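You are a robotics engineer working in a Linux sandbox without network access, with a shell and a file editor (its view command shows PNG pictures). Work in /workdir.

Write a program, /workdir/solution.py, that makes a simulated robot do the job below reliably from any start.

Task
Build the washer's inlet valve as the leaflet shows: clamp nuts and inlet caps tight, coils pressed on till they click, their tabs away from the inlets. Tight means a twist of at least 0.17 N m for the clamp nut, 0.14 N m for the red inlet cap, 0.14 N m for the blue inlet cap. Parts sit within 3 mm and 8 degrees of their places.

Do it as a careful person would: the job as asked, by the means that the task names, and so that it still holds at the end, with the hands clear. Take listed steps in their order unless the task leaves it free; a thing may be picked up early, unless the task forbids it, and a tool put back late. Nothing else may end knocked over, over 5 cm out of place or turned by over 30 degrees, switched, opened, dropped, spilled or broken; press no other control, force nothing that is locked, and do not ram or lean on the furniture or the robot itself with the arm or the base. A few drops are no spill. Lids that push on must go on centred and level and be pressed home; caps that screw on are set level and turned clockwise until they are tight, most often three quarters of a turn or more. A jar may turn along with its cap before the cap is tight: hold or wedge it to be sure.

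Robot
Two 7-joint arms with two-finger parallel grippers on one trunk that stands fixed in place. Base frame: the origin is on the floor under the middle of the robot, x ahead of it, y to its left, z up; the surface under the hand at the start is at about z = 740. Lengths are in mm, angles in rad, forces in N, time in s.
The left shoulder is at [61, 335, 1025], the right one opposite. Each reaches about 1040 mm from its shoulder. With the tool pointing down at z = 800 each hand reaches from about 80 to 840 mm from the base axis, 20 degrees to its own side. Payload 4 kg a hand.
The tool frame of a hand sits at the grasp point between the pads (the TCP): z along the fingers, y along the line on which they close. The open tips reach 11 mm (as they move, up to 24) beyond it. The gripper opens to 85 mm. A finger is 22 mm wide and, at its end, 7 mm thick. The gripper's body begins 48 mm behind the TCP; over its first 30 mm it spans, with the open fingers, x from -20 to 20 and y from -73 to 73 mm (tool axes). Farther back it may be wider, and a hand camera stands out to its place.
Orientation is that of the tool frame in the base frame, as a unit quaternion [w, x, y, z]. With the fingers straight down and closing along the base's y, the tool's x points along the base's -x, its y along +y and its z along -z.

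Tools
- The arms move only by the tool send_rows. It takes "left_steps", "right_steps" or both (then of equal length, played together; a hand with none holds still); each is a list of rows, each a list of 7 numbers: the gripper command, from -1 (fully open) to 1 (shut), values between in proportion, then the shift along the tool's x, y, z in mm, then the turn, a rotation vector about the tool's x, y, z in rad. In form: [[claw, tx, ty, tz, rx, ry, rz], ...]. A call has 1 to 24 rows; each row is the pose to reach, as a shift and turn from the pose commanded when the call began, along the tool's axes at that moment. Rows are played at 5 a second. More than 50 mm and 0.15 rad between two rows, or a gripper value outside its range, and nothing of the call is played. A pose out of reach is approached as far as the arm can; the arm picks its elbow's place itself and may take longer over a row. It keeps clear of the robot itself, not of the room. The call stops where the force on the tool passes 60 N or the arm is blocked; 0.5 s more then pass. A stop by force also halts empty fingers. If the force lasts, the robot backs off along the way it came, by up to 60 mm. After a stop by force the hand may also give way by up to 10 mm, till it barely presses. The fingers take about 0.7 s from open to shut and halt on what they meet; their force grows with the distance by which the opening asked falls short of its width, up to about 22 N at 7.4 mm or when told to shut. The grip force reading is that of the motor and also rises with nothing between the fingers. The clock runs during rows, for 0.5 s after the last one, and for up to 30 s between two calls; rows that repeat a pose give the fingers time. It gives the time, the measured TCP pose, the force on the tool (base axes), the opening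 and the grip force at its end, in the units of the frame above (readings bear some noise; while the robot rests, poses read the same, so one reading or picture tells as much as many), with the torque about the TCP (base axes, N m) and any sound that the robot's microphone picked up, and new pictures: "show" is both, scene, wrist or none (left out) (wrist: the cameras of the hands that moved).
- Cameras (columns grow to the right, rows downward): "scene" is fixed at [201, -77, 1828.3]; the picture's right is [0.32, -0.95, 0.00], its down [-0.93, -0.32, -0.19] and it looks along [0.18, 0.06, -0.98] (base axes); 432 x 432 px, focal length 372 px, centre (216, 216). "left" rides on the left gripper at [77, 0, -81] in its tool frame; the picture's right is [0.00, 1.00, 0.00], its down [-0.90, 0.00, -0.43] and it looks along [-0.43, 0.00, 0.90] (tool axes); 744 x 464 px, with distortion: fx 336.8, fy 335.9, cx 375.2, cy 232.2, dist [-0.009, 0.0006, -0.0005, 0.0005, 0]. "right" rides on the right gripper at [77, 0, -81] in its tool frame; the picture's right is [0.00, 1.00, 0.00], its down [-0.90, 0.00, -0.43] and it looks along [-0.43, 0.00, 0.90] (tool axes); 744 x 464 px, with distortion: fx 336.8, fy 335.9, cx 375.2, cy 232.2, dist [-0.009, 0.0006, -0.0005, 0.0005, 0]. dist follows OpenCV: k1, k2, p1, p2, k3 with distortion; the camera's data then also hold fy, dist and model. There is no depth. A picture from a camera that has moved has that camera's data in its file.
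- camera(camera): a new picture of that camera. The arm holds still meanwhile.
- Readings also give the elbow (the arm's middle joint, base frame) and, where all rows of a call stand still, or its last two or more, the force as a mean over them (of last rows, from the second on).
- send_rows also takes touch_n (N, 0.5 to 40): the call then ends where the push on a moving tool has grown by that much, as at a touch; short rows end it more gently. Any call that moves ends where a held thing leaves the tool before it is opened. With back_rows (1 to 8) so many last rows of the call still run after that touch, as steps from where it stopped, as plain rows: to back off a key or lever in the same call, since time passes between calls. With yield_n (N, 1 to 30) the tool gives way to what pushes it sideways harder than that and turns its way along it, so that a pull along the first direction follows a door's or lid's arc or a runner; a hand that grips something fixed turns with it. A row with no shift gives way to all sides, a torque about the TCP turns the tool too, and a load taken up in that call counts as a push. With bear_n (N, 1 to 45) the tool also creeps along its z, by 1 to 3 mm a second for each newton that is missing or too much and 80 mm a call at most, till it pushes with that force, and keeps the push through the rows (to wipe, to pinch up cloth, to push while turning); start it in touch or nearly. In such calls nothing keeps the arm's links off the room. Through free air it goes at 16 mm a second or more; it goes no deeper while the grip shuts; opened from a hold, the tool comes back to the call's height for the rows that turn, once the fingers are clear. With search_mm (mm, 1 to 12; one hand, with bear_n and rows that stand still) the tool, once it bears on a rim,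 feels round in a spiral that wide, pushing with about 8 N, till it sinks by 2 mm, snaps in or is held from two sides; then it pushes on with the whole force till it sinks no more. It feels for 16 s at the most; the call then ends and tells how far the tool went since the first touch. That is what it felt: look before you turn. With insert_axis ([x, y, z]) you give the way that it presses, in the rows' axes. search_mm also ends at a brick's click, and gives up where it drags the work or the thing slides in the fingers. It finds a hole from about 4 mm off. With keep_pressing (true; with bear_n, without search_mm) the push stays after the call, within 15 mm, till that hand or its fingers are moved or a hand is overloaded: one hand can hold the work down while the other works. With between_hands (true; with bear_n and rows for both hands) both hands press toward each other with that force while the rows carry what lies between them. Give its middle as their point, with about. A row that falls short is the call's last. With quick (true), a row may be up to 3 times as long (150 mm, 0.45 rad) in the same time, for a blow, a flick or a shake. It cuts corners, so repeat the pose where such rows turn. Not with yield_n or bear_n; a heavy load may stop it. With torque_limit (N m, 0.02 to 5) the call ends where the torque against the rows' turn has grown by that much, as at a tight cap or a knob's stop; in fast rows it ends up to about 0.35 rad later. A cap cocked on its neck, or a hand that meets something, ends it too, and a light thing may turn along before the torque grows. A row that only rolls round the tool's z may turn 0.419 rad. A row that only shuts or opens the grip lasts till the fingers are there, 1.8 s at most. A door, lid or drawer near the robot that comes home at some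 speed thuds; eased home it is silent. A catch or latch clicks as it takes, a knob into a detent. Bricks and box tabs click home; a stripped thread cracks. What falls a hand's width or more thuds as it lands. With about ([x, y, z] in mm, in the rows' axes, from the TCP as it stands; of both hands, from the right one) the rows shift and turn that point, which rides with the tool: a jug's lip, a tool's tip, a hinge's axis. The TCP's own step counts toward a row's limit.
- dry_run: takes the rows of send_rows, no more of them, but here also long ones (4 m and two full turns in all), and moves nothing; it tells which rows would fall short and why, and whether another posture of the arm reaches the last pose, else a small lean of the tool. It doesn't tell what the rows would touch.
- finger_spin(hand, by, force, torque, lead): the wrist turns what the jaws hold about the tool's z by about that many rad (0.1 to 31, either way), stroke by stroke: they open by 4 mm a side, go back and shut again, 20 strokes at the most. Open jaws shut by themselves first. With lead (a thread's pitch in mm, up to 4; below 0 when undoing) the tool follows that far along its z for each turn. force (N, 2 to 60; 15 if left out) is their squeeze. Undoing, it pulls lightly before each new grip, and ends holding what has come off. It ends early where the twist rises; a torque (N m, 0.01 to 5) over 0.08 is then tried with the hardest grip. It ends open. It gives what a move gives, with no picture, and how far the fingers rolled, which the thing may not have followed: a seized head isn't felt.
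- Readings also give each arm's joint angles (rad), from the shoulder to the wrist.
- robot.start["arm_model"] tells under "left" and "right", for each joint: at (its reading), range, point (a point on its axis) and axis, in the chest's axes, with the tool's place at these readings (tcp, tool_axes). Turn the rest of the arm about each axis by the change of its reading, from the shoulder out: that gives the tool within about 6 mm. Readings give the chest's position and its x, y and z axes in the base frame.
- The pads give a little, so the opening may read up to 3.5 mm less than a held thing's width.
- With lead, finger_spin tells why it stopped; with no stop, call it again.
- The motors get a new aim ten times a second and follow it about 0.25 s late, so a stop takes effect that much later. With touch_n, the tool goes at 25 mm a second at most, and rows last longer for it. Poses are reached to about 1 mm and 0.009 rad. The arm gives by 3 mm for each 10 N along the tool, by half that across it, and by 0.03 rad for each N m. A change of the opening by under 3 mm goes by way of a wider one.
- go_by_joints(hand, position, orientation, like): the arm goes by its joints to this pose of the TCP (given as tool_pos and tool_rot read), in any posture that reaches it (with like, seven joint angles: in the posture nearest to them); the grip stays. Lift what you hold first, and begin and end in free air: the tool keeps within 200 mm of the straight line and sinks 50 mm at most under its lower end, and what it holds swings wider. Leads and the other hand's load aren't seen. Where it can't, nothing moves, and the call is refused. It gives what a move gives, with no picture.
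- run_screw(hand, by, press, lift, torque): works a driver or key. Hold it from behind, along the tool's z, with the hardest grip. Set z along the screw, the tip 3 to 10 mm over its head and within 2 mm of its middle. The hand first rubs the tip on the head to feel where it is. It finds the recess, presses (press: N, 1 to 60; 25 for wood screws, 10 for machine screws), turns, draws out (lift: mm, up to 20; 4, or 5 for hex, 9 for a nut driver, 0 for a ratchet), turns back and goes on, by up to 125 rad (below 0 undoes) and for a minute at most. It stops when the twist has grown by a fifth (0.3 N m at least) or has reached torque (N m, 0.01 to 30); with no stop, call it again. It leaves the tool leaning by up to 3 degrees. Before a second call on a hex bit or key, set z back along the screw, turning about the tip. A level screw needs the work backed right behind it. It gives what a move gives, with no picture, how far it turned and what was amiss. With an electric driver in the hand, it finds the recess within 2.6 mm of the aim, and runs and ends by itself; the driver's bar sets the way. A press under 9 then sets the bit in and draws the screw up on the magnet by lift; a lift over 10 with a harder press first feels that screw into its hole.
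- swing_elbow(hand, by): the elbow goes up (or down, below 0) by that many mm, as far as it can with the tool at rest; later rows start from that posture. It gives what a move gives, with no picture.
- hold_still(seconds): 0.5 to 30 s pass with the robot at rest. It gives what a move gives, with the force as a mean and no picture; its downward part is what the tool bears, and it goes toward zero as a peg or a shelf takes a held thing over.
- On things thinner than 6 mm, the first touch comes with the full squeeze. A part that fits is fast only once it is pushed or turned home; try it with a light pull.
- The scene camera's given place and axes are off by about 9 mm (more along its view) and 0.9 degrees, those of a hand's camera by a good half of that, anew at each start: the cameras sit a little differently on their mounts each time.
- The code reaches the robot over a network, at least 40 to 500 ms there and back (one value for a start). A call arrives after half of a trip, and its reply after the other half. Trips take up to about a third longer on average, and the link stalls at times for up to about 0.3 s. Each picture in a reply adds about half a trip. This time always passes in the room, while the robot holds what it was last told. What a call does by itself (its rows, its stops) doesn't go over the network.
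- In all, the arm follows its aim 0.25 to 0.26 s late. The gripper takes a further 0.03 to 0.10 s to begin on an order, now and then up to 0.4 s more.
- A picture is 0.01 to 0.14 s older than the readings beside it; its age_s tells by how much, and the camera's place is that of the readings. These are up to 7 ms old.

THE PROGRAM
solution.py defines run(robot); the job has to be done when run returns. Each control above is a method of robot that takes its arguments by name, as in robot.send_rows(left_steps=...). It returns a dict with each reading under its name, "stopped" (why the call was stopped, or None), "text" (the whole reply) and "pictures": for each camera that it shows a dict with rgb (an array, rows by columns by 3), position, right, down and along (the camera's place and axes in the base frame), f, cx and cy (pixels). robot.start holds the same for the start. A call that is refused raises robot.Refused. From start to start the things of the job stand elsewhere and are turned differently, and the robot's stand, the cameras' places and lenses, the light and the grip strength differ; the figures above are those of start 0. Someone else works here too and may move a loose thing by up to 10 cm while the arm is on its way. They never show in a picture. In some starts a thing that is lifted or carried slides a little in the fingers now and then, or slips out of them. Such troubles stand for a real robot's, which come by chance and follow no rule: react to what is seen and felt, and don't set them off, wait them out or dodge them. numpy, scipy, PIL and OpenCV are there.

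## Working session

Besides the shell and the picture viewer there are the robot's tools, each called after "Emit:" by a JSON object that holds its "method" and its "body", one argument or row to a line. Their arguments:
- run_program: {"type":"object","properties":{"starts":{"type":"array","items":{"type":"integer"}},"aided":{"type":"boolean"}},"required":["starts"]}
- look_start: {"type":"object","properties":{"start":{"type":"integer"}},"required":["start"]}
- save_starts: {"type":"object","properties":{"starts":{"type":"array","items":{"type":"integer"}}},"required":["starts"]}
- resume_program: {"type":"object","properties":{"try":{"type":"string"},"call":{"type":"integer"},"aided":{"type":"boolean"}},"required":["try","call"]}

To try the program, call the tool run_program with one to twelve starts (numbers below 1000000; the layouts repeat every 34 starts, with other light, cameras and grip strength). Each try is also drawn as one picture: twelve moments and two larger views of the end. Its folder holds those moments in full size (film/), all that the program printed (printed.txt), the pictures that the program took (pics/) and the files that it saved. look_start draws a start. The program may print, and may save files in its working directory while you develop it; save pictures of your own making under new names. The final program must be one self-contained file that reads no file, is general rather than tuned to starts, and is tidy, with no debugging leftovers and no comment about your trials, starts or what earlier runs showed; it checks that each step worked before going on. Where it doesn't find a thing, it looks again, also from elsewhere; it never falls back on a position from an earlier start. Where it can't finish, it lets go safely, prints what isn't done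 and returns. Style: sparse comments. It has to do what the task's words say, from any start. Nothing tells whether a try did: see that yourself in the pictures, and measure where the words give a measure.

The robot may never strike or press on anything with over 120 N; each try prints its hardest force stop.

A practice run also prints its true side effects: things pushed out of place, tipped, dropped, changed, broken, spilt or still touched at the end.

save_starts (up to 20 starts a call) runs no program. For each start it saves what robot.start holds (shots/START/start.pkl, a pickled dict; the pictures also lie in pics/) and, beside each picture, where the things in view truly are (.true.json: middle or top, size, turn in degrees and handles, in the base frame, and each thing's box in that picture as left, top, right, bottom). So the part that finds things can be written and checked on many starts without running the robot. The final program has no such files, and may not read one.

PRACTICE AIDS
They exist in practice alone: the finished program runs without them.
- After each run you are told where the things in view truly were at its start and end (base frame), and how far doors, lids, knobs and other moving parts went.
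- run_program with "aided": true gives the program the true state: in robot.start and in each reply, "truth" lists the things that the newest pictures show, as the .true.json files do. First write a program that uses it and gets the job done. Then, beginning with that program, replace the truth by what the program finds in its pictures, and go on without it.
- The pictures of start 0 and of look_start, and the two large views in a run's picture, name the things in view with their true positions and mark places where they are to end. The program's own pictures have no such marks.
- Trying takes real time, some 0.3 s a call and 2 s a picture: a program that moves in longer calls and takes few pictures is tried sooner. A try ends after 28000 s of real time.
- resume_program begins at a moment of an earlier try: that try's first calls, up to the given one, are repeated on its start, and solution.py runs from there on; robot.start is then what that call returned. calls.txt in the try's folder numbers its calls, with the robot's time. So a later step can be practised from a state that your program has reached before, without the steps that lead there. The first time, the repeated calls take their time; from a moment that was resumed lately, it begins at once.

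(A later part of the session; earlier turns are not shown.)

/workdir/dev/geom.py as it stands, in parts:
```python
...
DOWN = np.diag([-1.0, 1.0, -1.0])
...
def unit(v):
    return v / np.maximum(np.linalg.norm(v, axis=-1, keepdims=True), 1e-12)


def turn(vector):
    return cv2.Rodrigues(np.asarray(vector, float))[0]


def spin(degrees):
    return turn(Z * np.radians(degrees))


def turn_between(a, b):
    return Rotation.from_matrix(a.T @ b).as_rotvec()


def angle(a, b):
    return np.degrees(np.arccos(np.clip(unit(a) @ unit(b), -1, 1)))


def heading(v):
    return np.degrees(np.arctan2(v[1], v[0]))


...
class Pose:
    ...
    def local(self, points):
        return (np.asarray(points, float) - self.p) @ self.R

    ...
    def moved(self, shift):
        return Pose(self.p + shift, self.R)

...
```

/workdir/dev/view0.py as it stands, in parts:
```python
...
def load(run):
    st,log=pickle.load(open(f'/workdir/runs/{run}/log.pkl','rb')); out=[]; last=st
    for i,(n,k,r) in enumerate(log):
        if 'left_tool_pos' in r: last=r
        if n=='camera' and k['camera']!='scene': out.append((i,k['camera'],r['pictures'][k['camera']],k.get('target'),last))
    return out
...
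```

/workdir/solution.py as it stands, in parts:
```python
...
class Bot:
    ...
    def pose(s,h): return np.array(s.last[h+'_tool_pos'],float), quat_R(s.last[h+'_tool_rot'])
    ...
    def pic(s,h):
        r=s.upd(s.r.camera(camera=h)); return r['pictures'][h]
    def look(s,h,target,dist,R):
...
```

```bash
cd /workdir/dev; cat > arm.py <<'E'
from geom import *  #DEV


# ---------------------------------------------------------------- arms

CAMERA = Pose((77, 0, -81), np.array([[0, 1, 0], [-0.902, 0, -0.431], [-0.431, 0, 0.902]]).T)


def facing(yaw, pitch=0.0):
    """Tool axes: fingers down, camera on the robot's side at yaw 0; pitch lowers the camera."""
    return spin(yaw) @ turn(-Y * np.radians(pitch)) @ DOWN


def lean_and_yaw(R):
    lean = unit(np.cross(-Z, R[:, 2])) * np.radians(angle(-Z, R[:, 2]))
    return lean, heading((turn(-lean) @ R @ DOWN)[:, 0])


def tip_reach(gap):
    return np.sqrt(57.15 ** 2 - (gap / 2 - 5.2) ** 2) - 32.5


class Arm:
    def __init__(self, robot, name):
        self.robot, self.name = robot, name
        self.side = 1 if name == 'left' else -1
        chest = Pose(robot.start['chest position'], np.array(robot.start['chest axes']).T)
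        self.shoulder = chest(robot.start['arm_model'][name]['point'][1])
        self.claw = -1.0
        self.note(robot.start)

    def note(self, reply):
        def read(key):
            return np.array(reply[f'{self.name}_{key}'], float)
        self.pose = Pose(read('tool_pos'), Rotation.from_quat(np.roll(read('tool_rot'), -1)).as_matrix())
        self.force, self.gap, self.elbow = read('contact_force'), float(read('finger_gap')), read('elbow')
        self.joints = read('joint angles')
        return reply

    def bearing(self, pose):
        return heading(pose.p - self.shoulder)

    def roll(self, pose):
        """Where the pose lies in the wrist's one turn, 0 to 360 degrees."""
        return self.side * (lean_and_yaw(pose.R)[1] - self.bearing(pose)) % 360

    def path(self, start, goal, step=45.0, swing=0.135):
        ends = [np.r_[e.p, lean_and_yaw(e.R)[0], np.radians(self.bearing(e) + self.side * self.roll(e))]
                for e in (start, goal)]
        change = ends[1] - ends[0]
        n = max(np.linalg.norm(change[:3]) / step, (np.linalg.norm(change[3:6]) + abs(change[6])) / swing, 1)
        return [Pose(x[:3], turn(x[3:6]) @ turn(Z * x[6]) @ DOWN)
                for x in np.linspace(*ends, int(np.ceil(n)) + 1)[1:]]

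    def rows(self, start, poses):
        return {f'{self.name}_steps': [[self.claw, *map(float, start.local(e.p)), *map(float, turn_between(start.R, e.R))]
                                      for e in poses]}

    def play(self, poses, **options):
        start, reply = self.pose, None
        for i in range(0, len(poses), 20):
            reply = self.note(self.robot.send_rows(**self.rows(start, poses[i:i + 20]), **options))
            if reply['stopped']:
                break
            start = poses[i:i + 20][-1]
        return reply

    def go(self, goal, step=45.0, **options):
        return self.play(self.path(self.pose, goal, step), **options)

    def grip(self, gap):
        self.claw = float(np.clip(1 - 2 * gap / 85, -1, 1))
        return self.play([self.pose])
E
cat > exp1.py <<'E'
from arm import *  #DEV
import pickle
np.set_printoptions(precision=1,suppress=True,linewidth=200)
V=Pose((536,60,752))
def say(tag,a,r):
    extra={k:v for k,v in r.items() if not k.startswith(('left','right')) and k not in('text','pictures','truth','time','stopped')}
    print(tag,'tcp',V.local(a.pose.p),'F',a.force,'gap',a.gap,r.get(a.name+'_gripper_force'),(r['stopped'] or '')[:70],str(extra)[:400])
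def over(a,p,yaw,z=880):
    a.go(Pose([*a.pose.p[:2],max(z,a.pose.p[2])],a.pose.R),step=30)
    a.go(Pose([*p[:2],z],facing(yaw)))
def fine(a,p,yaw,step=10):
    a.go(Pose(p,facing(yaw)),step=step); a.go(Pose(p,facing(yaw)))
def pick(a,foot,width,tipz,yaw):
    foot=np.array(foot,float); a.grip(width+16)
    over(a,foot,yaw); h=tipz+tip_reach(width)
    fine(a,foot+[0,0,h+20],yaw,20); fine(a,foot+[0,0,h],yaw,5); r=a.grip(0); say('picked',a,r)
    off=facing(yaw).T@(foot-a.pose.p); off[1]=0
    a.go(a.pose.moved([0,0,30]),step=10)
    return off
def put(a,off,seat,yaw,above,**kw):
    seat=V(seat); p=seat-facing(yaw)@off; over(a,p,yaw,max(880,p[2]+above+25)); fine(a,p+[0,0,above],yaw)
    r=a.go(a.pose.moved([0,0,-above-4]),step=1.5,touch_n=3); say('touch foot z %.1f'%(a.pose(off)[2]-752),a,r)
    if kw:
        r=a.play([a.pose]*6,**kw); say('bear foot z %.1f'%(a.pose(off)[2]-752),a,r)
def leave(a,more=8):
    r=a.grip(a.gap+more); r=a.go(a.pose.moved([0,0,45]),step=10)
def snap(a,target=(24,0,50),yaw=180,pitch=25,d=170):
    a.grip(85); R=facing(yaw,pitch); c=V(target)-R@CAMERA.axis*d; p=c-R@CAMERA.p
    a.go(Pose([*a.pose.p[:2],880],a.pose.R)); a.go(Pose(p,R)); r=a.robot.camera(camera=a.name)
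    for t in r['truth']:
        c=V.local(t['centre'])
        if abs(c[0])<64 and abs(c[1])<120: print('   ',t['name'],c,t['tilt'],np.array(t['foot_top_z'])-752)
    a.go(Pose([*a.pose.p[:2],880],facing(yaw)))
def run(robot):
    L,R=Arm(robot,'left'),Arm(robot,'right')
    R.go(Pose([400,-400,1000],facing(-90)))
    for foot,y in (((452,461,740),48),((460,264,752),0),((523,220,752),-48)):
        off=pick(L,foot,24,4.7,90); put(L,off,(24.1,y,40.1),90,8,**(dict(bear_n=6) if y==0 else {})); leave(L)
    snap(L,yaw=60)
    for foot,y in (((598,327,752),48),((401,375,752),0),((442,-65,752),-48)):
        off=pick(L,foot,8,11,90); put(L,off,(24.1,y,44),90,12,**(dict(bear_n=6) if y==0 else {})); leave(L)
    snap(L,yaw=60)
    for foot,y in (((346,392,752),48),((534,395,752),0),((661,90,740),-48)):
        off=pick(L,foot,13,22,90); put(L,off,(24.1,y,43.3),90,30,bear_n=6,**(dict(search_mm=2) if y==0 else {})); leave(L)
    snap(L,yaw=60)
E
cat > build.sh <<'E'
#!/bin/bash
cd /workdir/dev; for f in "$@"; do grep -v '#DEV' $f.py; done | cat -s > /tmp/s.py
python3 - <<'P'
import re
s=open('/tmp/s.py').read()
s=re.sub(r'\n+(?=(def |class |@functools|# -----))',lambda m:'\n\n\n',s)
s=re.sub(r'(@functools[^\n]*)\n\n\n',r'\1\n',s)
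s=re.sub(r'(# -----[^\n]*)\n\n\n',r'\1\n\n',s)
open('/workdir/solution.py','w').write(s)
P
cd /workdir; python3 -c "import solution" && wc -l solution.py
E
chmod +x build.sh; ./build.sh geom arm exp1
```

```text
298 solution.py
```

Emit:
{"method": "run_program", "body": {
  "starts": [11],
  "aided": true
}}

```text
start 11: the program ran to its end; ended at 224 s after 167 calls; force stops 0; side effects: none; picture: runs/008_start11/film.png
truly, at the start (base frame, mm): rubber diaphragm middle [452.0, 461.0, 746.0], turned -120.0 degrees; steel plunger middle [598.0, 327.0, 764.0], turned -58.0 degrees; plunger guide middle [346.0, 392.0, 774.0], turned 19.0 degrees; rubber diaphragm middle [460.0, 264.0, 758.0], turned 79.0 degrees; steel plunger middle [401.0, 375.0, 764.0], turned 26.0 degrees; plunger guide middle [534.0, 395.0, 774.0], turned 90.0 degrees; rubber diaphragm middle [523.0, 220.0, 758.0], turned 123.0 degrees; steel plunger middle [442.0, -65.0, 764.0], turned -72.0 degrees; plunger guide middle [661.0, 90.0, 762.0], turned 1.0 degrees; retainer plate middle [390.0, 60.0, 758.0], turned -90.0 degrees; filter screen middle [446.0, -160.0, 764.0], turned -159.0 degrees; filter screen middle [533.0, -206.0, 764.0], turned -173.0 degrees; red solenoid coil middle [518.0, -149.0, 765.0], turned 96.0 degrees; green solenoid coil middle [415.0, -332.0, 753.0], turned -122.0 degrees; blue solenoid coil middle [545.0, -256.0, 765.0], turned -108.0 degrees; clamp nut middle [323.0, -306.0, 750.0], turned 97.0 degrees
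truly, at the end (base frame, mm): rubber diaphragm middle [560.0, 108.0, 798.0], turned -120.0 degrees; steel plunger middle [560.0, 108.0, 810.0], turned -58.0 degrees; plunger guide middle [401.0, 313.0, 774.0], turned 25.0 degrees; plunger guide middle [561.0, 60.0, 818.0], turned 90.0 degrees; rubber diaphragm middle [523.0, 45.0, 772.0], turned -110.0 degrees; plunger guide middle [661.0, 90.0, 762.0], turned 1.0 degrees; retainer plate middle [390.0, 60.0, 758.0], turned -90.0 degrees; filter screen middle [446.0, -160.0, 764.0], turned -159.0 degrees; filter screen middle [533.0, -206.0, 764.0], turned -173.0 degrees; red solenoid coil middle [518.0, -149.0, 765.0], turned 96.0 degrees; green solenoid coil middle [415.0, -332.0, 753.0], turned -122.0 degrees; blue solenoid coil middle [545.0, -256.0, 765.0], turned -108.0 degrees; clamp nut middle [323.0, -306.0, 750.0], turned 97.0 degrees; red inlet cap middle [591.0, -171.0, 768.0], turned -68.0 degrees; clamp nut middle [633.0, -4.0, 762.0], turned -24.0 degrees; blue inlet cap middle [346.0, -116.0, 768.0], turned -107.0 degrees
hest position': [0.0, -0.1, 1025.0], 'chest axes': [[1.0, 0.0, 0.0], [0.0, 1.0, 0.0], [0.0, 0.0, 1.0]]}
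touch foot z 48.0 tcp [24.  46.8 94.9] F [-0.5 -0.3  0.4] gap 0.0 11.2 stopped in row 20 (left hand): the force on the tool changed by as muc {'chest position': [0.0, -0.1, 1025.0], 'chest axes': [[1.0, 0.0, 0.0], [0.0, 1.0, 0.0], [0.0, 0.0, 1.0]], 'stopped in row 20 (left hand)': "the force on the tool changed by as much as was asked; the commanded pose now lies on the row's line, as far along as the tool got"}
bear foot z 47.6 tcp [24.1 46.8 94.5] F [-0.4  0.1  7.1] gap 0.0 10.7  {'chest position': [-0.1, -0.1, 1025.0], 'chest axes': [[1.0, 0.0, 0.0001], [0.0, 1.0, 0.0], [-0.0001, 0.0, 1.0]]}
picked tcp [ -2.2 335.2  46.8] F [ 0.7  0.2 -0.5] gap 12.7 20.7  {'chest position': [0.0, -0.1, 1025.0], 'chest axes': [[1.0, 0.0, 0.0], [0.0, 1.0, 0.0], [0.0, 0.0, 1.0]]}
touch foot z 51.0 tcp [24.3 -0.3 97.8] F [-0.7 -0.7 -0.4] gap 12.7 20.9 stopped in row 17 (left hand): the force on the tool changed by as muc {'chest position': [0.0, -0.1, 1025.0], 'chest axes': [[1.0, 0.0, 0.0], [0.0, 1.0, 0.0], [0.0, 0.0, 1.0]], 'stopped in row 17 (left hand)': "the force on the tool changed by as much as was asked; the commanded pose now lies on the row's line, as far along as the tool got"}
bear foot z 44.1 tcp [24.6 -0.3 90.9] F [-0.1 -0.2  0.4] gap 12.7 20.9 stopped in row 6 (left hand): it sank and bears again, or is held from {'the left tool went since the first touch': [0.3, 0.0, -6.5], 'chest position': [0.0, -0.1, 1025.0], 'chest axes': [[1.0, 0.0, 0.0], [0.0, 1.0, 0.0], [0.0, 0.0, 1.0]], 'stopped in row 6 (left hand)': 'it sank and bears again, or is held from two sides; the commanded pose is now the measured one'}
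picked tcp [115.3  31.   64.5] F [-0.1 -0.2  0. ] gap 0.0 17.1  {'chest position': [0.0, -0.1, 1025.0], 'chest axes': [[1.0, 0.0, 0.0], [0.0, 1.0, 0.0], [0.0, 0.0, 1.0]]}
touch foot z -4.6 tcp [104.1  25.6  71.9] F [ 0.3  0.3 -0.4] gap 0.0 16.2  {'chest position': [0.0, -0.1, 1025.0], 'chest axes': [[1.0, 0.0, 0.0], [0.0, 1.0, 0.0], [0.0, 0.0, 1.0]]}
bear foot z -19.9 tcp [104.1  25.6  56.6] F [0.5 0.1 0.3] gap 0.0 16.9  {'chest position': [0.0, -0.1, 1025.0], 'chest axes': [[1.0, 0.0, 0.0], [0.0, 1.0, 0.0], [0.0, 0.0, 1.0]]}
    rubber diaphragm [24. 48. 46.] 0 [40. 52.]
    steel plunger [24. 48. 58.] 0 [46. 71.]
    rubber diaphragm [24.  0. 46.] 0 [40. 52.]
    plunger guide [25.  0. 66.] 0 [44. 88.]
    rubber diaphragm [-13. -15.  20.] 0 [14. 26.]
```

```bash
cd /workdir; cut -c1-150 runs/008_start11/printed.txt | sed "s/{'chest.*//; s/stopped in row//"; cut -c1-200 runs/008_start11/calls.txt | head -30
```

```text
picked tcp [-83.8 400.5  17. ] F [ 0.3  0.2 -0.2] gap 23.7 20.9  
touch foot z 39.5 tcp [23.8 48.7 68.5] F [-0.9 -0.6  1.1] gap 23.7 20.6  8 (left hand): the force on the tool changed by as much 
picked tcp [-76.4 204.   28.6] F [-1.1 -0.1 -0.2] gap 23.8 20.9  
touch foot z 41.2 tcp [24.3  0.3 69.8] F [-0.5 -0.5 -0.9] gap 23.8 20.5  7 (left hand): the force on the tool changed by as much 
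bear foot z 39.9 tcp [24.3  0.3 68.5] F [-2.7 -0.3  5.8] gap 23.8 20.8  
picked tcp [-12.9 160.1  29.2] F [-0.2 -1.4  1.3] gap 24.0 21.1  
touch foot z 83.3 tcp [ 19.8  -8.5 112.5] F [-0.6  0.  -0.5] gap 24.0 21.0  
    rubber diaphragm [24. 48. 46.] 0 [40. 52.]
    rubber diaphragm [24.  0. 46.] 0 [40. 52.]
    rubber diaphragm [-13. -15.  20.] 0 [14. 26.]
picked tcp [ 61.7 267.2  36.1] F [-0.7 -0.2 -0.8] gap 7.8 20.8  
touch foot z 49.1 tcp [24.7 48.9 85.2] F [ 0.  -0.3  0.4] gap 7.8 21.1  8 (left hand): the force on the tool changed by as much 
picked tcp [-134.3  315.3   36.1] F [-0.2 -0.1  0.1] gap 8.0 20.7  
touch foot z 45.7 tcp [23.9  1.1 81.8] F [-0.1 -0.5 -0.4] gap 8.0 20.4  9 (left hand): the force on the tool changed by as much 
bear foot z 45.5 tcp [24.2  0.8 81.6] F [-0.9  0.9  5.6] gap 8.0 21.5  
picked tcp [  4.5 -18.1 117.9] F [ 0.4  0.2 -0.2] gap 0.0 16.7  
touch foot z 40.1 tcp [ 23.1  58.7 158.2] F [ 0.3 -0.2 -0.6] gap 0.0 16.9  
    rubber diaphragm [24. 48. 46.] 0 [40. 52.]
    steel plunger [24. 49. 58.] 0 [46. 71.]
    rubber diaphragm [24.  0. 46.] 0 [40. 52.]
    steel plunger [24.  0. 58.] 0 [46. 71.]
    rubber diaphragm [-13. -15.  20.] 0 [14. 26.]
picked tcp [-189.5  331.2   46.9] F [ 0.4 -0.1 -0.1] gap 0.0 15.9  
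touch foot z 48.0 tcp [24.  46.8 94.9] F [-0.5 -0.3  0.4] gap 0.0 11.2  20 (left hand): the force on the tool changed by as muc 
bear foot z 47.6 tcp [24.1 46.8 94.5] F [-0.4  0.1  7.1] gap 0.0 10.7  
picked tcp [ -2.2 335.2  46.8] F [ 0.7  0.2 -0.5] gap 12.7 20.7  
touch foot z 51.0 tcp [24.3 -0.3 97.8] F [-0.7 -0.7 -0.4] gap 12.7 20.9  17 (left hand): the force on the tool changed by as muc 
bear foot z 44.1 tcp [24.6 -0.3 90.9] F [-0.1 -0.2  0.4] gap 12.7 20.9  6 (left hand): it sank and bears again, or is held from {'the le
picked tcp [115.3  31.   64.5] F [-0.1 -0.2  0. ] gap 0.0 17.1  
touch foot z -4.6 tcp [104.1  25.6  71.9] F [ 0.3  0.3 -0.4] gap 0.0 16.2  
bear foot z -19.9 tcp [104.1  25.6  56.6] F [0.5 0.1 0.3] gap 0.0 16.9  
    rubber diaphragm [24. 48. 46.] 0 [40. 52.]
    steel plunger [24. 48. 58.] 0 [46. 71.]
    rubber diaphragm [24.  0. 46.] 0 [40. 52.]
    plunger guide [25.  0. 66.] 0 [44. 88.]
    rubber diaphragm [-13. -15.  20.] 0 [14. 26.]
1 3.2 s send_rows
2 4.4 s send_rows
3 5.1 s send_rows
4 8.1 s send_rows
5 9.7 s send_rows
6 10.5 s send_rows
7 12.0 s send_rows
8 12.8 s send_rows
9 14.0 s send_rows
10 15.2 s send_rows
11 16.3 s send_rows
12 19.5 s send_rows
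13 22.0 s send_rows
14 22.8 s send_rows
15 25.1 s send_rows
16 26.1 s send_rows
17 27.6 s send_rows
18 28.6 s send_rows
19 29.4 s send_rows
20 30.9 s send_rows
21 32.3 s send_rows
22 33.1 s send_rows
23 34.5 s send_rows
24 35.2 s send_rows
25 36.4 s send_rows
26 37.8 s send_rows
27 39.1 s send_rows
28 41.1 s send_rows
29 42.9 s send_rows
30 43.7 s send_rows
```

View /workdir/runs/008_start11/film.png

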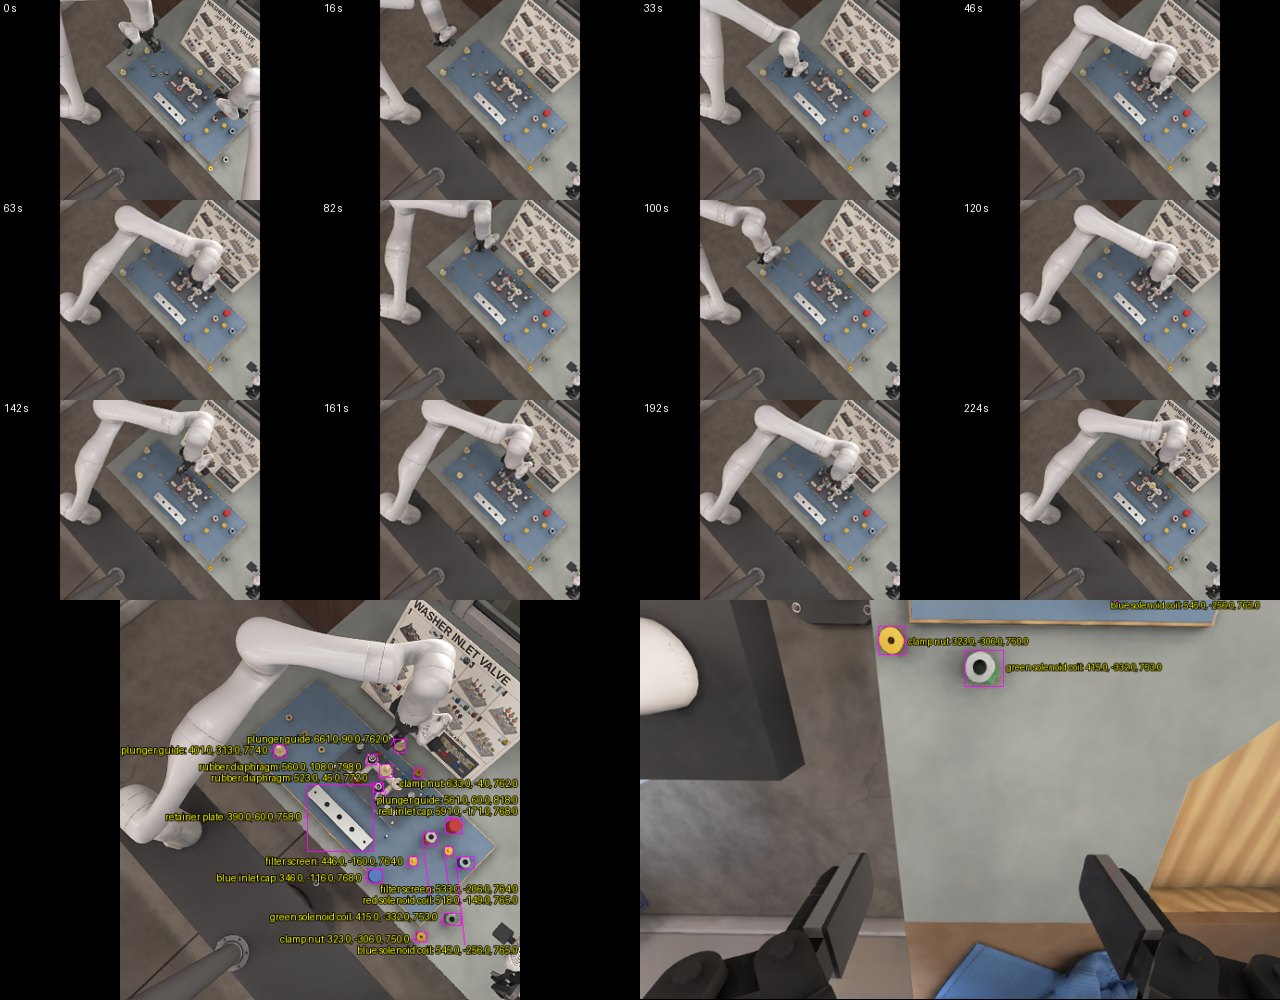

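```bash
cd /workdir; python3 - <<'E'
import pickle,numpy as np
np.set_printoptions(precision=1,suppress=True,linewidth=200)
for i in range(34):
    st=pickle.load(open(f'shots/{i}/start.pkl','rb'))
    print(i,*[(str(np.array(st[h+'_joint angles']))+str(np.array(st[h+'_tool_pos']).astype(int))+str(np.array(st[h+'_elbow']).astype(int))).replace('  ',' ') for h in ('left','right')])
for i in (0,5): print(pickle.load(open(f'shots/{i}/start.pkl','rb'))['arm_model']['right'])
E
```

```text
0 [ 0.1 0.3 -0.5 1.5 0.1 1.4 2.5][ 440 132 1049][ 192 316 1422] [-0.6 0.6 -1.3 1.6 0.6 1.4 2.4][ 474 -265 1006][ 245 -473 1373]
1 [-0.5 0.7 -1.3 1.5 0.7 1.4 2.3][497 219 998][ 292 454 1353] [-0.5 0.3 -1.1 1.5 0.3 1.5 2.5][ 415 -198 1098][ 169 -394 1428]
2 [-0.9 0.7 -1.7 1.6 0.7 1.6 2.4][ 442 316 1066][ 219 540 1351] [ 0.3 0.4 -0.4 1.3 0.1 1.5 2.5][ 448 -102 1077][ 200 -293 1420]
3 [-0.1 0.3 -0.4 1.4 0.1 1.4 2.8][ 486 241 1070][ 192 342 1424] [-0.4 0.6 -1.  1.5 0.5 1.3 2.5][ 496 -221 1002][ 262 -418 1384]
4 [-0.1 0.3 -0.4 1.4 0.1 1.4 2.8][ 486 241 1068][ 193 341 1422] [-0.5 0.5 -1.2 1.4 0.5 1.5 2.5][ 481 -252 1079][ 226 -437 1393]
5 [-0.1 0.3 -0.7 1.4 0.2 1.5 2.5][ 434 149 1082][ 192 345 1424] [-0.7 0.5 -1.3 1.4 0.5 1.6 2.5][ 467 -277 1084][ 216 -468 1390]
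6 [-0.1 0.5 -0.7 1.5 0.3 1.3 2.6][504 202 999][ 249 365 1396] [-0.5 0.5 -1.1 1.4 0.5 1.5 2.5][ 482 -249 1062][ 229 -433 1397]
7 [ 0.7 0.4 1.2 1.6 -0.4 1.4 -2.6][ 468 376 1056][ 194 232 1409] [ 0.3 0.4 -0.4 1.3 0.1 1.5 2.5][ 451 -86 1072][ 215 -287 1414]
8 [-0.6 0.5 -1.2 1.4 0.5 1.6 2.6][ 471 270 1101][ 209 446 1401] [-0.3 0.6 -1.  1.4 0.5 1.4 2.5][ 502 -205 1025][ 263 -404 1386]
9 [-0.1 0.4 -0.6 1.4 0.3 1.4 2.6][ 502 208 1029][ 239 363 1408] [-0.6 0.6 -1.3 1.5 0.6 1.5 2.4][ 482 -250 1054][ 251 -460 1374]
10 [-0.3 0.5 -0.9 1.4 0.4 1.4 2.6][ 500 212 1041][ 244 389 1399] [-0.1 0.5 -0.8 1.3 0.4 1.4 2.5][ 515 -171 1029][ 273 -362 1384]
11 [ 2.4 -0.8 1.4 1.5 0.8 1.8 2.3][ 463 283 1087][ 272 524 1331] [ 0.1 0.6 -0.6 1.3 0.3 1.4 2.5][ 530 -118 1010][ 289 -311 1377]
12 [-0.6 0.5 -1.5 1.5 0.5 1.6 2.3][ 408 211 1092][ 201 448 1403] [-0.3 0.5 -0.9 1.5 0.4 1.4 2.5][ 499 -213 1018][ 254 -398 1391]
13 [-0.2 0.5 -0.9 1.4 0.4 1.4 2.5][ 508 191 1023][ 269 386 1388] [-0.1 0.5 -0.8 1.3 0.4 1.4 2.5][ 515 -171 1028][ 269 -365 1386]
14 [-0.4 0.4 -0.8 1.5 0.3 1.3 2.7][ 473 267 1040][ 192 391 1419] [-0.1 0.6 -0.7 1.4 0.4 1.3 2.5][ 520 -154 1004][ 285 -348 1383]
15 [-0.4 0.4 -0.8 1.5 0.3 1.4 2.7][ 473 265 1059][ 190 395 1419] [-0.1 0.3 -0.8 1.4 0.2 1.5 2.5][ 431 -159 1099][ 183 -352 1427]
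16 [-0.1 0.2 -0.5 1.5 0.1 1.4 2.7][ 413 199 1088][ 134 341 1438] [-0.5 0.4 -1.2 1.6 0.4 1.5 2.4][ 414 -198 1076][ 186 -414 1421]
17 [ 0.7 0.6 1.3 1.6 -0.6 1.4 -2.5][ 494 384 1003][ 254 193 1373] [ 0.2 0.4 -0.5 1.4 0.2 1.3 2.4][ 451 -88 1029][ 230 -299 1410]
18 [-1.1 0.6 -1.8 1.6 0.6 1.7 2.5][ 408 358 1099][ 161 548 1366] [ 0.7 0.3 -0.1 1.5 0.  1.3 2.3][ 375 -22 1015][ 171 -240 1423]
19 [-0.4 0.5 -0.9 1.5 0.4 1.3 2.7][ 517 286 1000][ 245 429 1386] [ 0.1 0.4 -0.6 1.4 0.2 1.5 2.5][ 443 -121 1082][ 201 -319 1420]
20 [ 2.4 -0.8 1.4 1.6 0.8 1.7 2.2][ 475 263 1038][ 295 520 1319] [-0.3 0.5 -0.9 1.5 0.4 1.3 2.5][ 501 -208 1002][ 262 -396 1388]
21 [-1.  0.6 -1.7 1.6 0.6 1.6 2.5][ 427 336 1087][ 182 530 1375] [ 0.5 0.4 -0.2 1.4 0.1 1.3 2.5][ 455 -60 1023][ 219 -252 1406]
22 [-0.  0.3 -0.6 1.4 0.2 1.5 2.6][ 431 159 1090][ 174 335 1428] [-0.2 0.5 -0.8 1.4 0.4 1.4 2.5][ 511 -183 1034][ 265 -370 1393]
23 [ 0.2 0.3 0.6 1.4 -0.2 1.5 -2.8][ 479 412 1081][ 184 308 1425] [ 0.4 0.4 -0.3 1.3 0.1 1.5 2.5][ 454 -73 1070][ 213 -273 1411]
24 [ 0.1 0.3 -0.5 1.5 0.2 1.4 2.5][ 438 139 1052][ 189 326 1420] [-0.8 0.6 -1.5 1.5 0.6 1.5 2.4][ 457 -293 1060][ 222 -501 1371]
25 [ 0.1 0.3 -0.5 1.4 0.1 1.5 2.6][ 435 146 1099][ 176 324 1426] [-0.7 0.6 -1.4 1.6 0.6 1.4 2.5][ 459 -289 1020][ 222 -490 1378]
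26 [-0.4 0.5 -0.8 1.4 0.3 1.4 2.7][ 515 265 1053][ 235 402 1398] [-0.6 0.6 -1.2 1.5 0.5 1.4 2.4][ 481 -252 1022][ 249 -456 1382]
27 [ 2.4 -0.8 1.4 1.5 0.8 1.7 2.2][ 474 265 1062][ 287 518 1324] [-0.2 0.3 -0.8 1.4 0.2 1.5 2.5][ 428 -167 1105][ 179 -356 1426]
28 [-0.7 0.4 -1.1 1.5 0.3 1.5 2.7][ 456 294 1079][ 173 426 1415] [-0.  0.4 -0.7 1.5 0.2 1.4 2.4][ 438 -138 1057][ 205 -343 1420]
29 [ 0.1 0.5 -0.5 1.3 0.2 1.4 2.6][ 525 139 1020][ 268 315 1388] [-0.9 0.6 -1.6 1.6 0.6 1.6 2.5][ 441 -316 1067][ 203 -517 1372]
30 [-0.2 0.4 -0.7 1.4 0.3 1.4 2.7][ 491 232 1060][ 217 377 1416] [-0.1 0.5 -0.7 1.3 0.4 1.4 2.5][ 520 -157 1024][ 276 -347 1385]
31 [-0.2 0.4 -0.7 1.5 0.3 1.3 2.7][ 489 235 1032][ 220 373 1414] [-0.1 0.6 -0.7 1.4 0.4 1.3 2.5][ 518 -163 1003][ 277 -351 1386]
32 [-0.1 0.3 -0.7 1.5 0.2 1.4 2.5][ 431 159 1078][ 180 344 1427] [-0.6 0.4 -1.3 1.5 0.4 1.5 2.4][ 411 -204 1087][ 179 -415 1419]
33 [-0.2 0.4 -0.5 1.6 0.2 1.2 2.8][ 475 262 1001][ 198 361 1421] [ 0.3 0.4 -0.4 1.3 0.1 1.4 2.5][ 451 -85 1066][ 214 -287 1411]
{'at': [-0.61767, 0.60772, -1.27043, 1.60361, 0.58992, 1.37288, 2.41868], 'range': [[-3.05433, 3.05433], [-2.19911, 2.19911], [-3.05433, 3.05433], [0.03491, 2.53073], [-3.05433, 3.05433], [-2.04204, 2.04204], [-3.05433, 3.05433]], 'point': [[60.0, -330.0, -128.4], [56.9, -334.4, 0.0], [151.1, -409.1, 172.7], [246.1, -474.3, 348.9], [396.4, -334.6, 311.6], [474.2, -265.8, 290.8], [474.2, -265.6, 123.4]], 'axis': [[0.0, 0.0, 1.0], [0.5791, 0.8152, 0.0], [-0.4655, 0.3306, -0.821], [-0.4681, 0.6953, 0.5454], [-0.7355, -0.6487, 0.1958], [-0.6615, 0.7499, -0.0002], [-0.0008, -0.0004, 1.0]], 'slides': [False, False, False, False, False, False, False], 'tcp': [474.3, -265.5, -18.7], 'tool_axes': [[-1.0, 0.0001, -0.0008], [0.0001, 1.0, 0.0004], [0.0008, 0.0004, -1.0]]}
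{'at': [-0.67509, 0.53442, -1.34303, 1.4371, 0.51958, 1.5708, 2.50943], 'range': [[-3.05433, 3.05433], [-2.19911, 2.19911], [-3.05433, 3.05433], [0.03491, 2.53073], [-3.05433, 3.05433], [-2.04204, 2.04204], [-3.05433, 3.05433]], 'point': [[60.0, -330.0, -128.4], [56.6, -334.2, 0.0], [136.3, -406.1, 181.1], [216.7, -468.6, 365.3], [381.5, -341.0, 368.6], [466.9, -278.3, 368.7], [467.0, -278.1, 201.2]], 'axis': [[0.0, 0.0, 1.0], [0.625, 0.7807, 0.0], [-0.3976, 0.3183, -0.8606], [-0.5134, 0.7002, 0.4961], [-0.8067, -0.5909, -0.0008], [-0.5909, 0.8067, -0.0004], [-0.001, -0.0002, 1.0]], 'slides': [False, False, False, False, False, False, False], 'tcp': [467.1, -278.1, 59.2], 'tool_axes': [[-1.0, 0.0, -0.001], [0.0, 1.0, 0.0002], [0.001, 0.0002, -1.0]]}
```

```bash
cd /workdir/dev; python3 - <<'E'
s=open('arm.py').read()
s=s.replace('''    def path(self''','''    def posture(self, pose):
        """Joint angles that give this pose with the elbow up, or None beyond the arm's length."""
        wrist = pose.p - WRIST * pose.axis - self.shoulder
        span = np.linalg.norm(wrist)
        if not 260 < span < UPPER_ARM + FOREARM - 6:
            return None
        swing = heading(wrist)
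        lift = np.arccos(wrist[2] / span) - np.arccos((UPPER_ARM ** 2 + span ** 2 - FOREARM ** 2) / (2 * UPPER_ARM * span))
        bend = np.arccos((span ** 2 - UPPER_ARM ** 2 - FOREARM ** 2) / (2 * UPPER_ARM * FOREARM))
        R = (spin(swing) @ turn(Y * (lift + bend))).T @ pose.R
        a = np.arctan2(R[1, 2], R[0, 2])
        b = np.arctan2(R[2, 1], -R[2, 0])
        return np.array([-self.side * np.radians(swing), lift, 0, bend, self.side * a, np.arccos(np.clip(R[2, 2], -1, 1)),
                         self.side * b % (2 * np.pi) - np.pi])

    def straighten(self):
        quaternion = np.roll(Rotation.from_matrix(self.pose.R).as_quat(), 1)
        self.note(self.robot.go_by_joints(hand=self.name, position=self.pose.p.tolist(), orientation=quaternion.tolist(),
                                          like=self.posture(self.pose).tolist()))

    def path(self''')
s=s.replace('''

def facing''','''UPPER_ARM, FOREARM, WRIST = 420.9, 314.4, 309.4


def facing''',1)
open('arm.py','w').write(s)
s=open('exp1.py').read()
s=s.replace("and k not in('text'","and not k.startswith(('chest','stopped')) and k not in('text'").replace("[:70],str(extra)[:400])","[15:70],str(extra)[:400] if extra else '')")
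s=s.replace("""def pick(a,foot,width,tipz,yaw):
    foot=np.array(foot,float); a.grip(width+16)
""","""def where(a,name,foot):
    a.grip(85); over(a,np.array(foot)+spin(a.side*90)@[30,0,0],a.side*90,960); T=[t for t in a.robot.camera(camera=a.name)['truth'] if name in t['name']]
    t=min(T,key=lambda t:np.hypot(*(np.array(t['centre'])-foot)[:2])); c=np.array([*t['centre'][:2],t['foot_top_z'][0]],float)
    if 'coil' in name: c-=spin(t['yaw'])@[6,0,0]
    return c,t['yaw']
def pick(a,foot,width,tipz,yaw,name=None):
    if name: foot,_=where(a,name,foot)
    foot=np.array(foot,float); a.grip(width+16)
""")
s=s.replace("say('picked',a,r)","say('picked',a,r); print('      q',a.joints,a.posture(a.pose))")
s=s[:s.index('def run')]+'''def run(robot):
    L,R=Arm(robot,'left'),Arm(robot,'right')
    for a in (L,R):
        a.go(Pose([400,a.side*380,1050],facing(a.side*90))); print(a.joints,a.posture(a.pose)); a.straighten(); print(a.joints,a.pose.p)
    for foot,y in (((452,461,740),48),((460,264,752),0),((523,220,752),-48)):
        off=pick(L,foot,24,4.7,90,'diaph'); put(L,off,(24.1,y,40.1),90,8,**(dict(bear_n=6) if y==0 else {})); leave(L)
    for foot,y in (((598,327,752),48),((401,375,752),0),((442,-65,752),-48)):
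        off=pick(L,foot,8,11,90,'steel pl'); put(L,off,(24.1,y,46),90,12,**(dict(bear_n=6) if y==0 else {})); leave(L)
    snap(L,yaw=60)
    for foot,y in (((346,392,752),48),((534,395,752),0),((661,90,740),-48)):
        off=pick(L,foot,13,22,90,'guide'); put(L,off,(24.1,y,43.3),90,30,bear_n=6,**(dict(search_mm=2) if y<=0 else {})); leave(L)
    snap(L,yaw=60)
    off=pick(L,(390,60,752),41,2,90,'retainer'); put(L,off,(24.1,0,46),90,45,bear_n=6); leave(L)
    snap(L,yaw=60)
'''
open('exp1.py','w').write(s)
E
./build.sh geom arm exp1
```

```text
329 solution.py
```

Emit:
{"method": "run_program", "body": {
  "starts": [11],
  "aided": true
}}

```text
start 11: the program ran to its end; ended at 344 s after 228 calls; force stops 0; side effects: none; picture: runs/009_start11/film.png
truly, at the start (base frame, mm): rubber diaphragm middle [452.0, 461.0, 746.0], turned -120.0 degrees; steel plunger middle [598.0, 327.0, 764.0], turned -58.0 degrees; plunger guide middle [346.0, 392.0, 774.0], turned 19.0 degrees; rubber diaphragm middle [460.0, 264.0, 758.0], turned 79.0 degrees; steel plunger middle [401.0, 375.0, 764.0], turned 26.0 degrees; plunger guide middle [534.0, 395.0, 774.0], turned 90.0 degrees; rubber diaphragm middle [523.0, 220.0, 758.0], turned 123.0 degrees; steel plunger middle [442.0, -65.0, 764.0], turned -72.0 degrees; plunger guide middle [661.0, 90.0, 762.0], turned 1.0 degrees; retainer plate middle [390.0, 60.0, 758.0], turned -90.0 degrees; filter screen middle [446.0, -160.0, 764.0], turned -159.0 degrees; filter screen middle [533.0, -206.0, 764.0], turned -173.0 degrees; red solenoid coil middle [518.0, -149.0, 765.0], turned 96.0 degrees; green solenoid coil middle [415.0, -332.0, 753.0], turned -122.0 degrees; blue solenoid coil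 middle [545.0, -256.0, 765.0], turned -108.0 degrees; clamp nut middle [323.0, -306.0, 750.0], turned 97.0 degrees
truly, at the end (base frame, mm): plunger guide middle [560.0, 108.0, 818.0], turned 18.0 degrees; plunger guide middle [560.0, 60.0, 818.0], turned 90.0 degrees; plunger guide middle [560.0, 12.0, 818.0], turned 1.0 degrees; retainer plate middle [560.0, 61.0, 804.0], turned -90.0 degrees; filter screen middle [446.0, -160.0, 764.0], turned -159.0 degrees; filter screen middle [533.0, -206.0, 764.0], turned -173.0 degrees; red solenoid coil middle [518.0, -149.0, 765.0], turned 96.0 degrees; green solenoid coil middle [415.0, -332.0, 753.0], turned -122.0 degrees; blue solenoid coil middle [545.0, -256.0, 765.0], turned -108.0 degrees; clamp nut middle [323.0, -306.0, 750.0], turned 97.0 degrees; red inlet cap middle [591.0, -171.0, 768.0], turned -68.0 degrees; clamp nut middle [633.0, -4.0, 762.0], turned -24.0 degrees; blue inlet cap middle [346.0, -116.0, 768.0], turned -107.0 degrees; valve body middle [536.0, 60.0, 787.0], turned -90.0 degrees; valve job board middle [490.0, 60.0, 749.0], turned -90.0 degrees; valve leaflet middle [806.0, 87.0, 873.0], turned -91.0 degrees
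bber diaphragm [24. 48. 46.] 0 [40. 52.]
    steel plunger [24. 48. 58.] 0 [46. 71.]
    rubber diaphragm [25.  0. 46.] 0 [40. 52.]
    steel plunger [25.  0. 58.] 0 [46. 71.]
    rubber diaphragm [ 24. -48.  46.] 0 [40. 52.]
    steel plunger [ 24. -49.  58.] 0 [46. 71.]
picked tcp [-190.   332.1   46.7] F [-0.2 -0.2 -0.2] gap 12.8 20.7  
      q [-0.1  0.4  0.1  2.4 -0.1  0.3  1.9] [-0.2  0.4  0.   2.4 -0.   0.3  1.8]
touch foot z 43.7 tcp [25.  47.6 90.4] F [ 0.  -0.1  0.6] gap 12.8 20.6 3 (left hand): the force on the tool changed by as much 
bear foot z 43.7 tcp [25.1 47.6 90.4] F [0.1 0.  6.8] gap 12.8 20.3  
picked tcp [ -1.2 334.5  47.3] F [ 0.5  0.4 -0.2] gap 12.9 21.0  
      q [-0.1  0.7  0.1  1.7 -0.1  0.7  1.8] [-0.1  0.7  0.   1.7  0.   0.7  1.7]
touch foot z 50.0 tcp [24.3 -0.7 97.3] F [ 0.   0.3 -0.1] gap 12.9 20.7 17 (left hand): the force on the tool changed by as muc 
bear foot z 43.7 tcp [25.  -1.3 91. ] F [0.  2.  6.2] gap 12.9 20.8  {'the left tool went since the first touch': [0.2, -0.4, -0.1]}
picked tcp [125.3  30.1  34.2] F [-0.1 -0.1  0.3] gap 12.8 20.6  
      q [ 0.4  1.1  0.   1.  -0.1  1.1  1.2] [ 0.4  1.   0.   1.  -0.   1.1  1.2]
touch foot z 44.2 tcp [ 23.4 -48.   90.4] F [-0.4  0.4  1. ] gap 12.8 20.5 3 (left hand): the force on the tool changed by as much 
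bear foot z 43.5 tcp [ 23.1 -48.9  89.7] F [2.1 0.4 5.3] gap 12.8 20.8  {'the left tool went since the first touch': [-0.7, -0.8, -0.6]}
    rubber diaphragm [25. 48. 46.] 0 [40. 52.]
    plunger guide [25. 48. 66.] 0 [44. 88.]
    rubber diaphragm [24.  0. 46.] 0 [40. 52.]
    plunger guide [25. -1. 66.] 0 [44. 88.]
    rubber diaphragm [ 24. -49.  46.] 0 [40. 52.]
    steel plunger [ 24. -49.  58.] 0 [46. 71.]
    plunger guide [ 23. -49.  66.] 0 [44. 88.]
picked tcp [-146.     0.    24.6] F [-0.3 -0.4  0.7] gap 40.6 21.0  
      q [ 0.7  0.7 -0.   1.9  0.   0.6  0.9] [ 0.7  0.7  0.   1.9 -0.   0.5  0.9]
touch foot z 46.6 tcp [24.5  0.9 71.2] F [ 0.  -0.1 -1.8] gap 40.6 20.6 13 (left hand): the force on the tool changed by as muc 
bear foot z 46.6 tcp [24.2  1.  71.2] F [-0.3  0.7  2.1] gap 40.6 20.8  
    rubber diaphragm [25. 48. 46.] 0 [40. 52.]
    plunger guide [24. 48. 66.] 0 [44. 88.]
    rubber diaphragm [24.  0. 46.] 0 [40. 52.]
    plunger guide [24.  0. 66.] 0 [44. 88.]
    rubber diaphragm [ 24. -49.  46.] 0 [40. 52.]
    steel plunger [ 24. -49.  58.] 0 [46. 71.]
    plunger guide [ 24. -48.  66.] 0 [44. 88.]
    retainer plate [24.  1. 52.] 0 [46. 58.]
```

```bash
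cd /workdir/dev; python3 - <<'E'
s=open('exp1.py').read()
s=s[:s.index('def run')]+'''def screw(a,off,lead,torque):
    for i in range(2):
        r=a.note(a.robot.finger_spin(hand=a.name,by=12,force=15,torque=torque,lead=lead)); say('spin foot z %.1f'%(a.pose(off)[2]-752),a,r); print('     ',a.joints,r['time'],r[a.name+'_torque'])
        a.claw=1-2*a.gap/85
def run(robot):
    L,R=Arm(robot,'left'),Arm(robot,'right')
    L.go(Pose([400,380,1050],facing(90)))
    off=pick(R,(323,-306,740),25,9,-90,'nut'); put(R,off,(24.1,95,62),-180,14,bear_n=6); screw(R,off,1.0,0.25); leave(R)
    off=pick(R,(633,-4,752),25,9,-90,'nut'); put(R,off,(24.1,-95,62),-180,14,bear_n=6,search_mm=2); screw(R,off,2.0,0.25); leave(R)
    snap(R,yaw=-60)
    for name,foot,y in (('red sol',(518,-149,752),48),('green',(415,-332,740),0),('blue sol',(545,-256,752),-48)):
        c,yaw=where(R,name,foot); print(c,yaw); yaw=(yaw+180)%360-360
        off=pick(R,c,29,8,yaw); put(R,off,(24.1,y,80),-180,12,bear_n=8,search_mm=2)
        for f in (8,15,25,35):
            r=R.play([R.pose]*(12 if f==8 else 5),bear_n=f); say('press %d foot z %.1f'%(f,R.pose(off)[2]-752),R,r)
        leave(R,6)
    snap(R,yaw=-60)
    for foot,y in (((446,-160,752),40),((533,-206,752),-40)):
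        off=pick(R,foot,7,15,-90,'screen'); put(R,off,(-33.9,y,34),-180+180*0,16,bear_n=6,**(dict(search_mm=2) if y<0 else {})); leave(R)
    snap(R,yaw=-60)
    for name,foot,y in (('red inlet',(591,-171,752),40),('blue inlet',(346,-116,752),-40)):
        off=pick(R,foot,34,18,-90,name); put(R,off,(-33.9,y,36),-180,26,bear_n=6); screw(R,off,3.0,0.22); leave(R,2)
    snap(R,yaw=-60)
'''
open('exp1.py','w').write(s)
E
./build.sh geom arm exp1
```

```text
340 solution.py
```

Emit:
{"method": "resume_program", "body": {
  "try": "009_start11",
  "call": 228,
  "aided": true
}}

```text
start 11: the program crashed; ended at 766 s after 186 calls; force stops 0; side effects: none; picture: runs/010_start11/film.png
truly, at the start (base frame, mm): rubber diaphragm middle [452.0, 461.0, 746.0], turned -120.0 degrees; steel plunger middle [598.0, 327.0, 764.0], turned -58.0 degrees; plunger guide middle [346.0, 392.0, 774.0], turned 19.0 degrees; rubber diaphragm middle [460.0, 264.0, 758.0], turned 79.0 degrees; steel plunger middle [401.0, 375.0, 764.0], turned 26.0 degrees; plunger guide middle [534.0, 395.0, 774.0], turned 90.0 degrees; rubber diaphragm middle [523.0, 220.0, 758.0], turned 123.0 degrees; steel plunger middle [442.0, -65.0, 764.0], turned -72.0 degrees; plunger guide middle [661.0, 90.0, 762.0], turned 1.0 degrees; retainer plate middle [390.0, 60.0, 758.0], turned -90.0 degrees; filter screen middle [446.0, -160.0, 764.0], turned -159.0 degrees; filter screen middle [533.0, -206.0, 764.0], turned -173.0 degrees; red solenoid coil middle [518.0, -149.0, 765.0], turned 96.0 degrees; green solenoid coil middle [415.0, -332.0, 753.0], turned -122.0 degrees; blue solenoid coil middle [545.0, -256.0, 765.0], turned -108.0 degrees; clamp nut middle [323.0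, -306.0, 750.0], turned 97.0 degrees
truly, at the end (base frame, mm): rubber diaphragm middle [560.0, 108.0, 798.0], turned -121.0 degrees; steel plunger middle [559.0, 108.0, 810.0], turned -60.0 degrees; plunger guide middle [559.0, 108.0, 818.0], turned 19.0 degrees; rubber diaphragm middle [560.0, 60.0, 798.0], turned 105.0 degrees; steel plunger middle [560.0, 60.0, 810.0], turned 55.0 degrees; plunger guide middle [560.0, 60.0, 818.0], turned 90.0 degrees; rubber diaphragm middle [560.0, 12.0, 798.0], turned 174.0 degrees; steel plunger middle [560.0, 12.0, 810.0], turned -22.0 degrees; plunger guide middle [560.0, 12.0, 818.0], turned 1.0 degrees; retainer plate middle [559.0, 60.0, 804.0], turned -90.0 degrees; filter screen middle [501.0, 100.0, 798.0], turned 114.0 degrees; filter screen middle [502.0, 20.0, 798.0], turned 102.0 degrees; red solenoid coil middle [559.0, 115.0, 824.0], turned 1.0 degrees; green solenoid coil middle [560.0, 67.0, 824.0], turned -1.0 degrees; blue solenoid coil middle [560.0, 18.0, 825.0], turned 1.0 degrees; clamp nut middle [559.0, 156.0, 823.0], turned 76.0 degrees
 [ 24. -48.  66.] 0 [44. 88.]
    retainer plate [23.  0. 52.] 0 [46. 58.]
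    red solenoid coil [23. 55. 72.] 0 [59. 86.]
    green solenoid coil [24.  7. 72.] 0 [59. 86.]
    blue solenoid coil [ 24. -42.  73.] 0 [60. 87.]
    clamp nut [23. 96. 71.] 0 [61. 81.]
picked tcp [ -89.6 -219.9   39.1] F [0.6 0.1 0.8] gap 7.0 20.4  
      q [ 0.1  0.7 -0.5  1.9  0.5  0.7  0.7] [0.4 0.6 0.  1.9 0.  0.6 1.1]
touch foot z 43.9 tcp [-34.2  40.8  83. ] F [-0.6  0.5  0.9] gap 7.0 21.2 7 (right hand): the force on the tool changed by as muc 
bear foot z 43.6 tcp [-34.3  40.6  82.7] F [-2.9 -1.2  5.6] gap 7.0 21.0  
picked tcp [  -2.5 -265.6   39.8] F [ 0.8  0.2 -1. ] gap 6.9 21.0  
      q [ 0.   0.8 -0.4  1.7  0.4  0.8  1. ] [0.3 0.7 0.  1.7 0.  0.7 1.3]
touch foot z 33.7 tcp [-33.4 -39.6  73.5] F [ 0.2 -0.1  0.3] gap 6.9 21.5 13 (right hand): the force on the tool changed by as mu 
bear foot z 32.8 tcp [-33.6 -40.6  72.6] F [1.9 1.7 5.4] gap 6.9 20.5  {'the right tool went since the first touch': [-0.3, -0.8, -0.9]}
    rubber diaphragm [24. 48. 46.] 0 [40. 52.]
    steel plunger [23. 48. 58.] 0 [46. 71.]
    plunger guide [23. 48. 66.] 0 [44. 88.]
    rubber diaphragm [24.  0. 46.] 0 [40. 52.]
    steel plunger [24.  0. 58.] 0 [46. 71.]
    plunger guide [24.  0. 66.] 0 [44. 88.]
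    rubber diaphragm [ 24. -48.  46.] 0 [40. 52.]
    steel plunger [ 24. -48.  58.] 0 [46. 71.]
    plunger guide [ 24. -48.  66.] 0 [44. 88.]
    retainer plate [23.  0. 52.] 0 [46. 58.]
    filter screen [-35.  40.  46.] 0 [34. 59.]
    filter screen [-34. -40.  46.] 0 [34. 59.]
    red solenoid coil [23. 55. 72.] 0 [59. 86.]
    green solenoid coil [24.  7. 72.] 0 [59. 86.]
    blue solenoid coil [ 24. -42.  73.] 0 [60. 87.]
    clamp nut [23. 96. 71.] 0 [61. 81.]
Traceback (most recent call last):
  File "solution.py", line 339, in run
    off=pick(R,foot,34,18,-90,name); put(R,off,(-33.9,y,36),-180,26,bear_n=6); screw(R,off,3.0,0.22); leave(R,2)
  File "solution.py", line 287, in pick
    if name: foot,_=where(a,name,foot)
                    ~~~~~^^^^^^^^^^^^^
  File "solution.py", line 281, in where
    t=min(T,key=lambda t:np.hypot(*(np.array(t['centre'])-foot)[:2])); c=np.array([*t['centre'][:2],t['foot_top_z'][0]],float)
ValueError: min() iterable argument is empty
```

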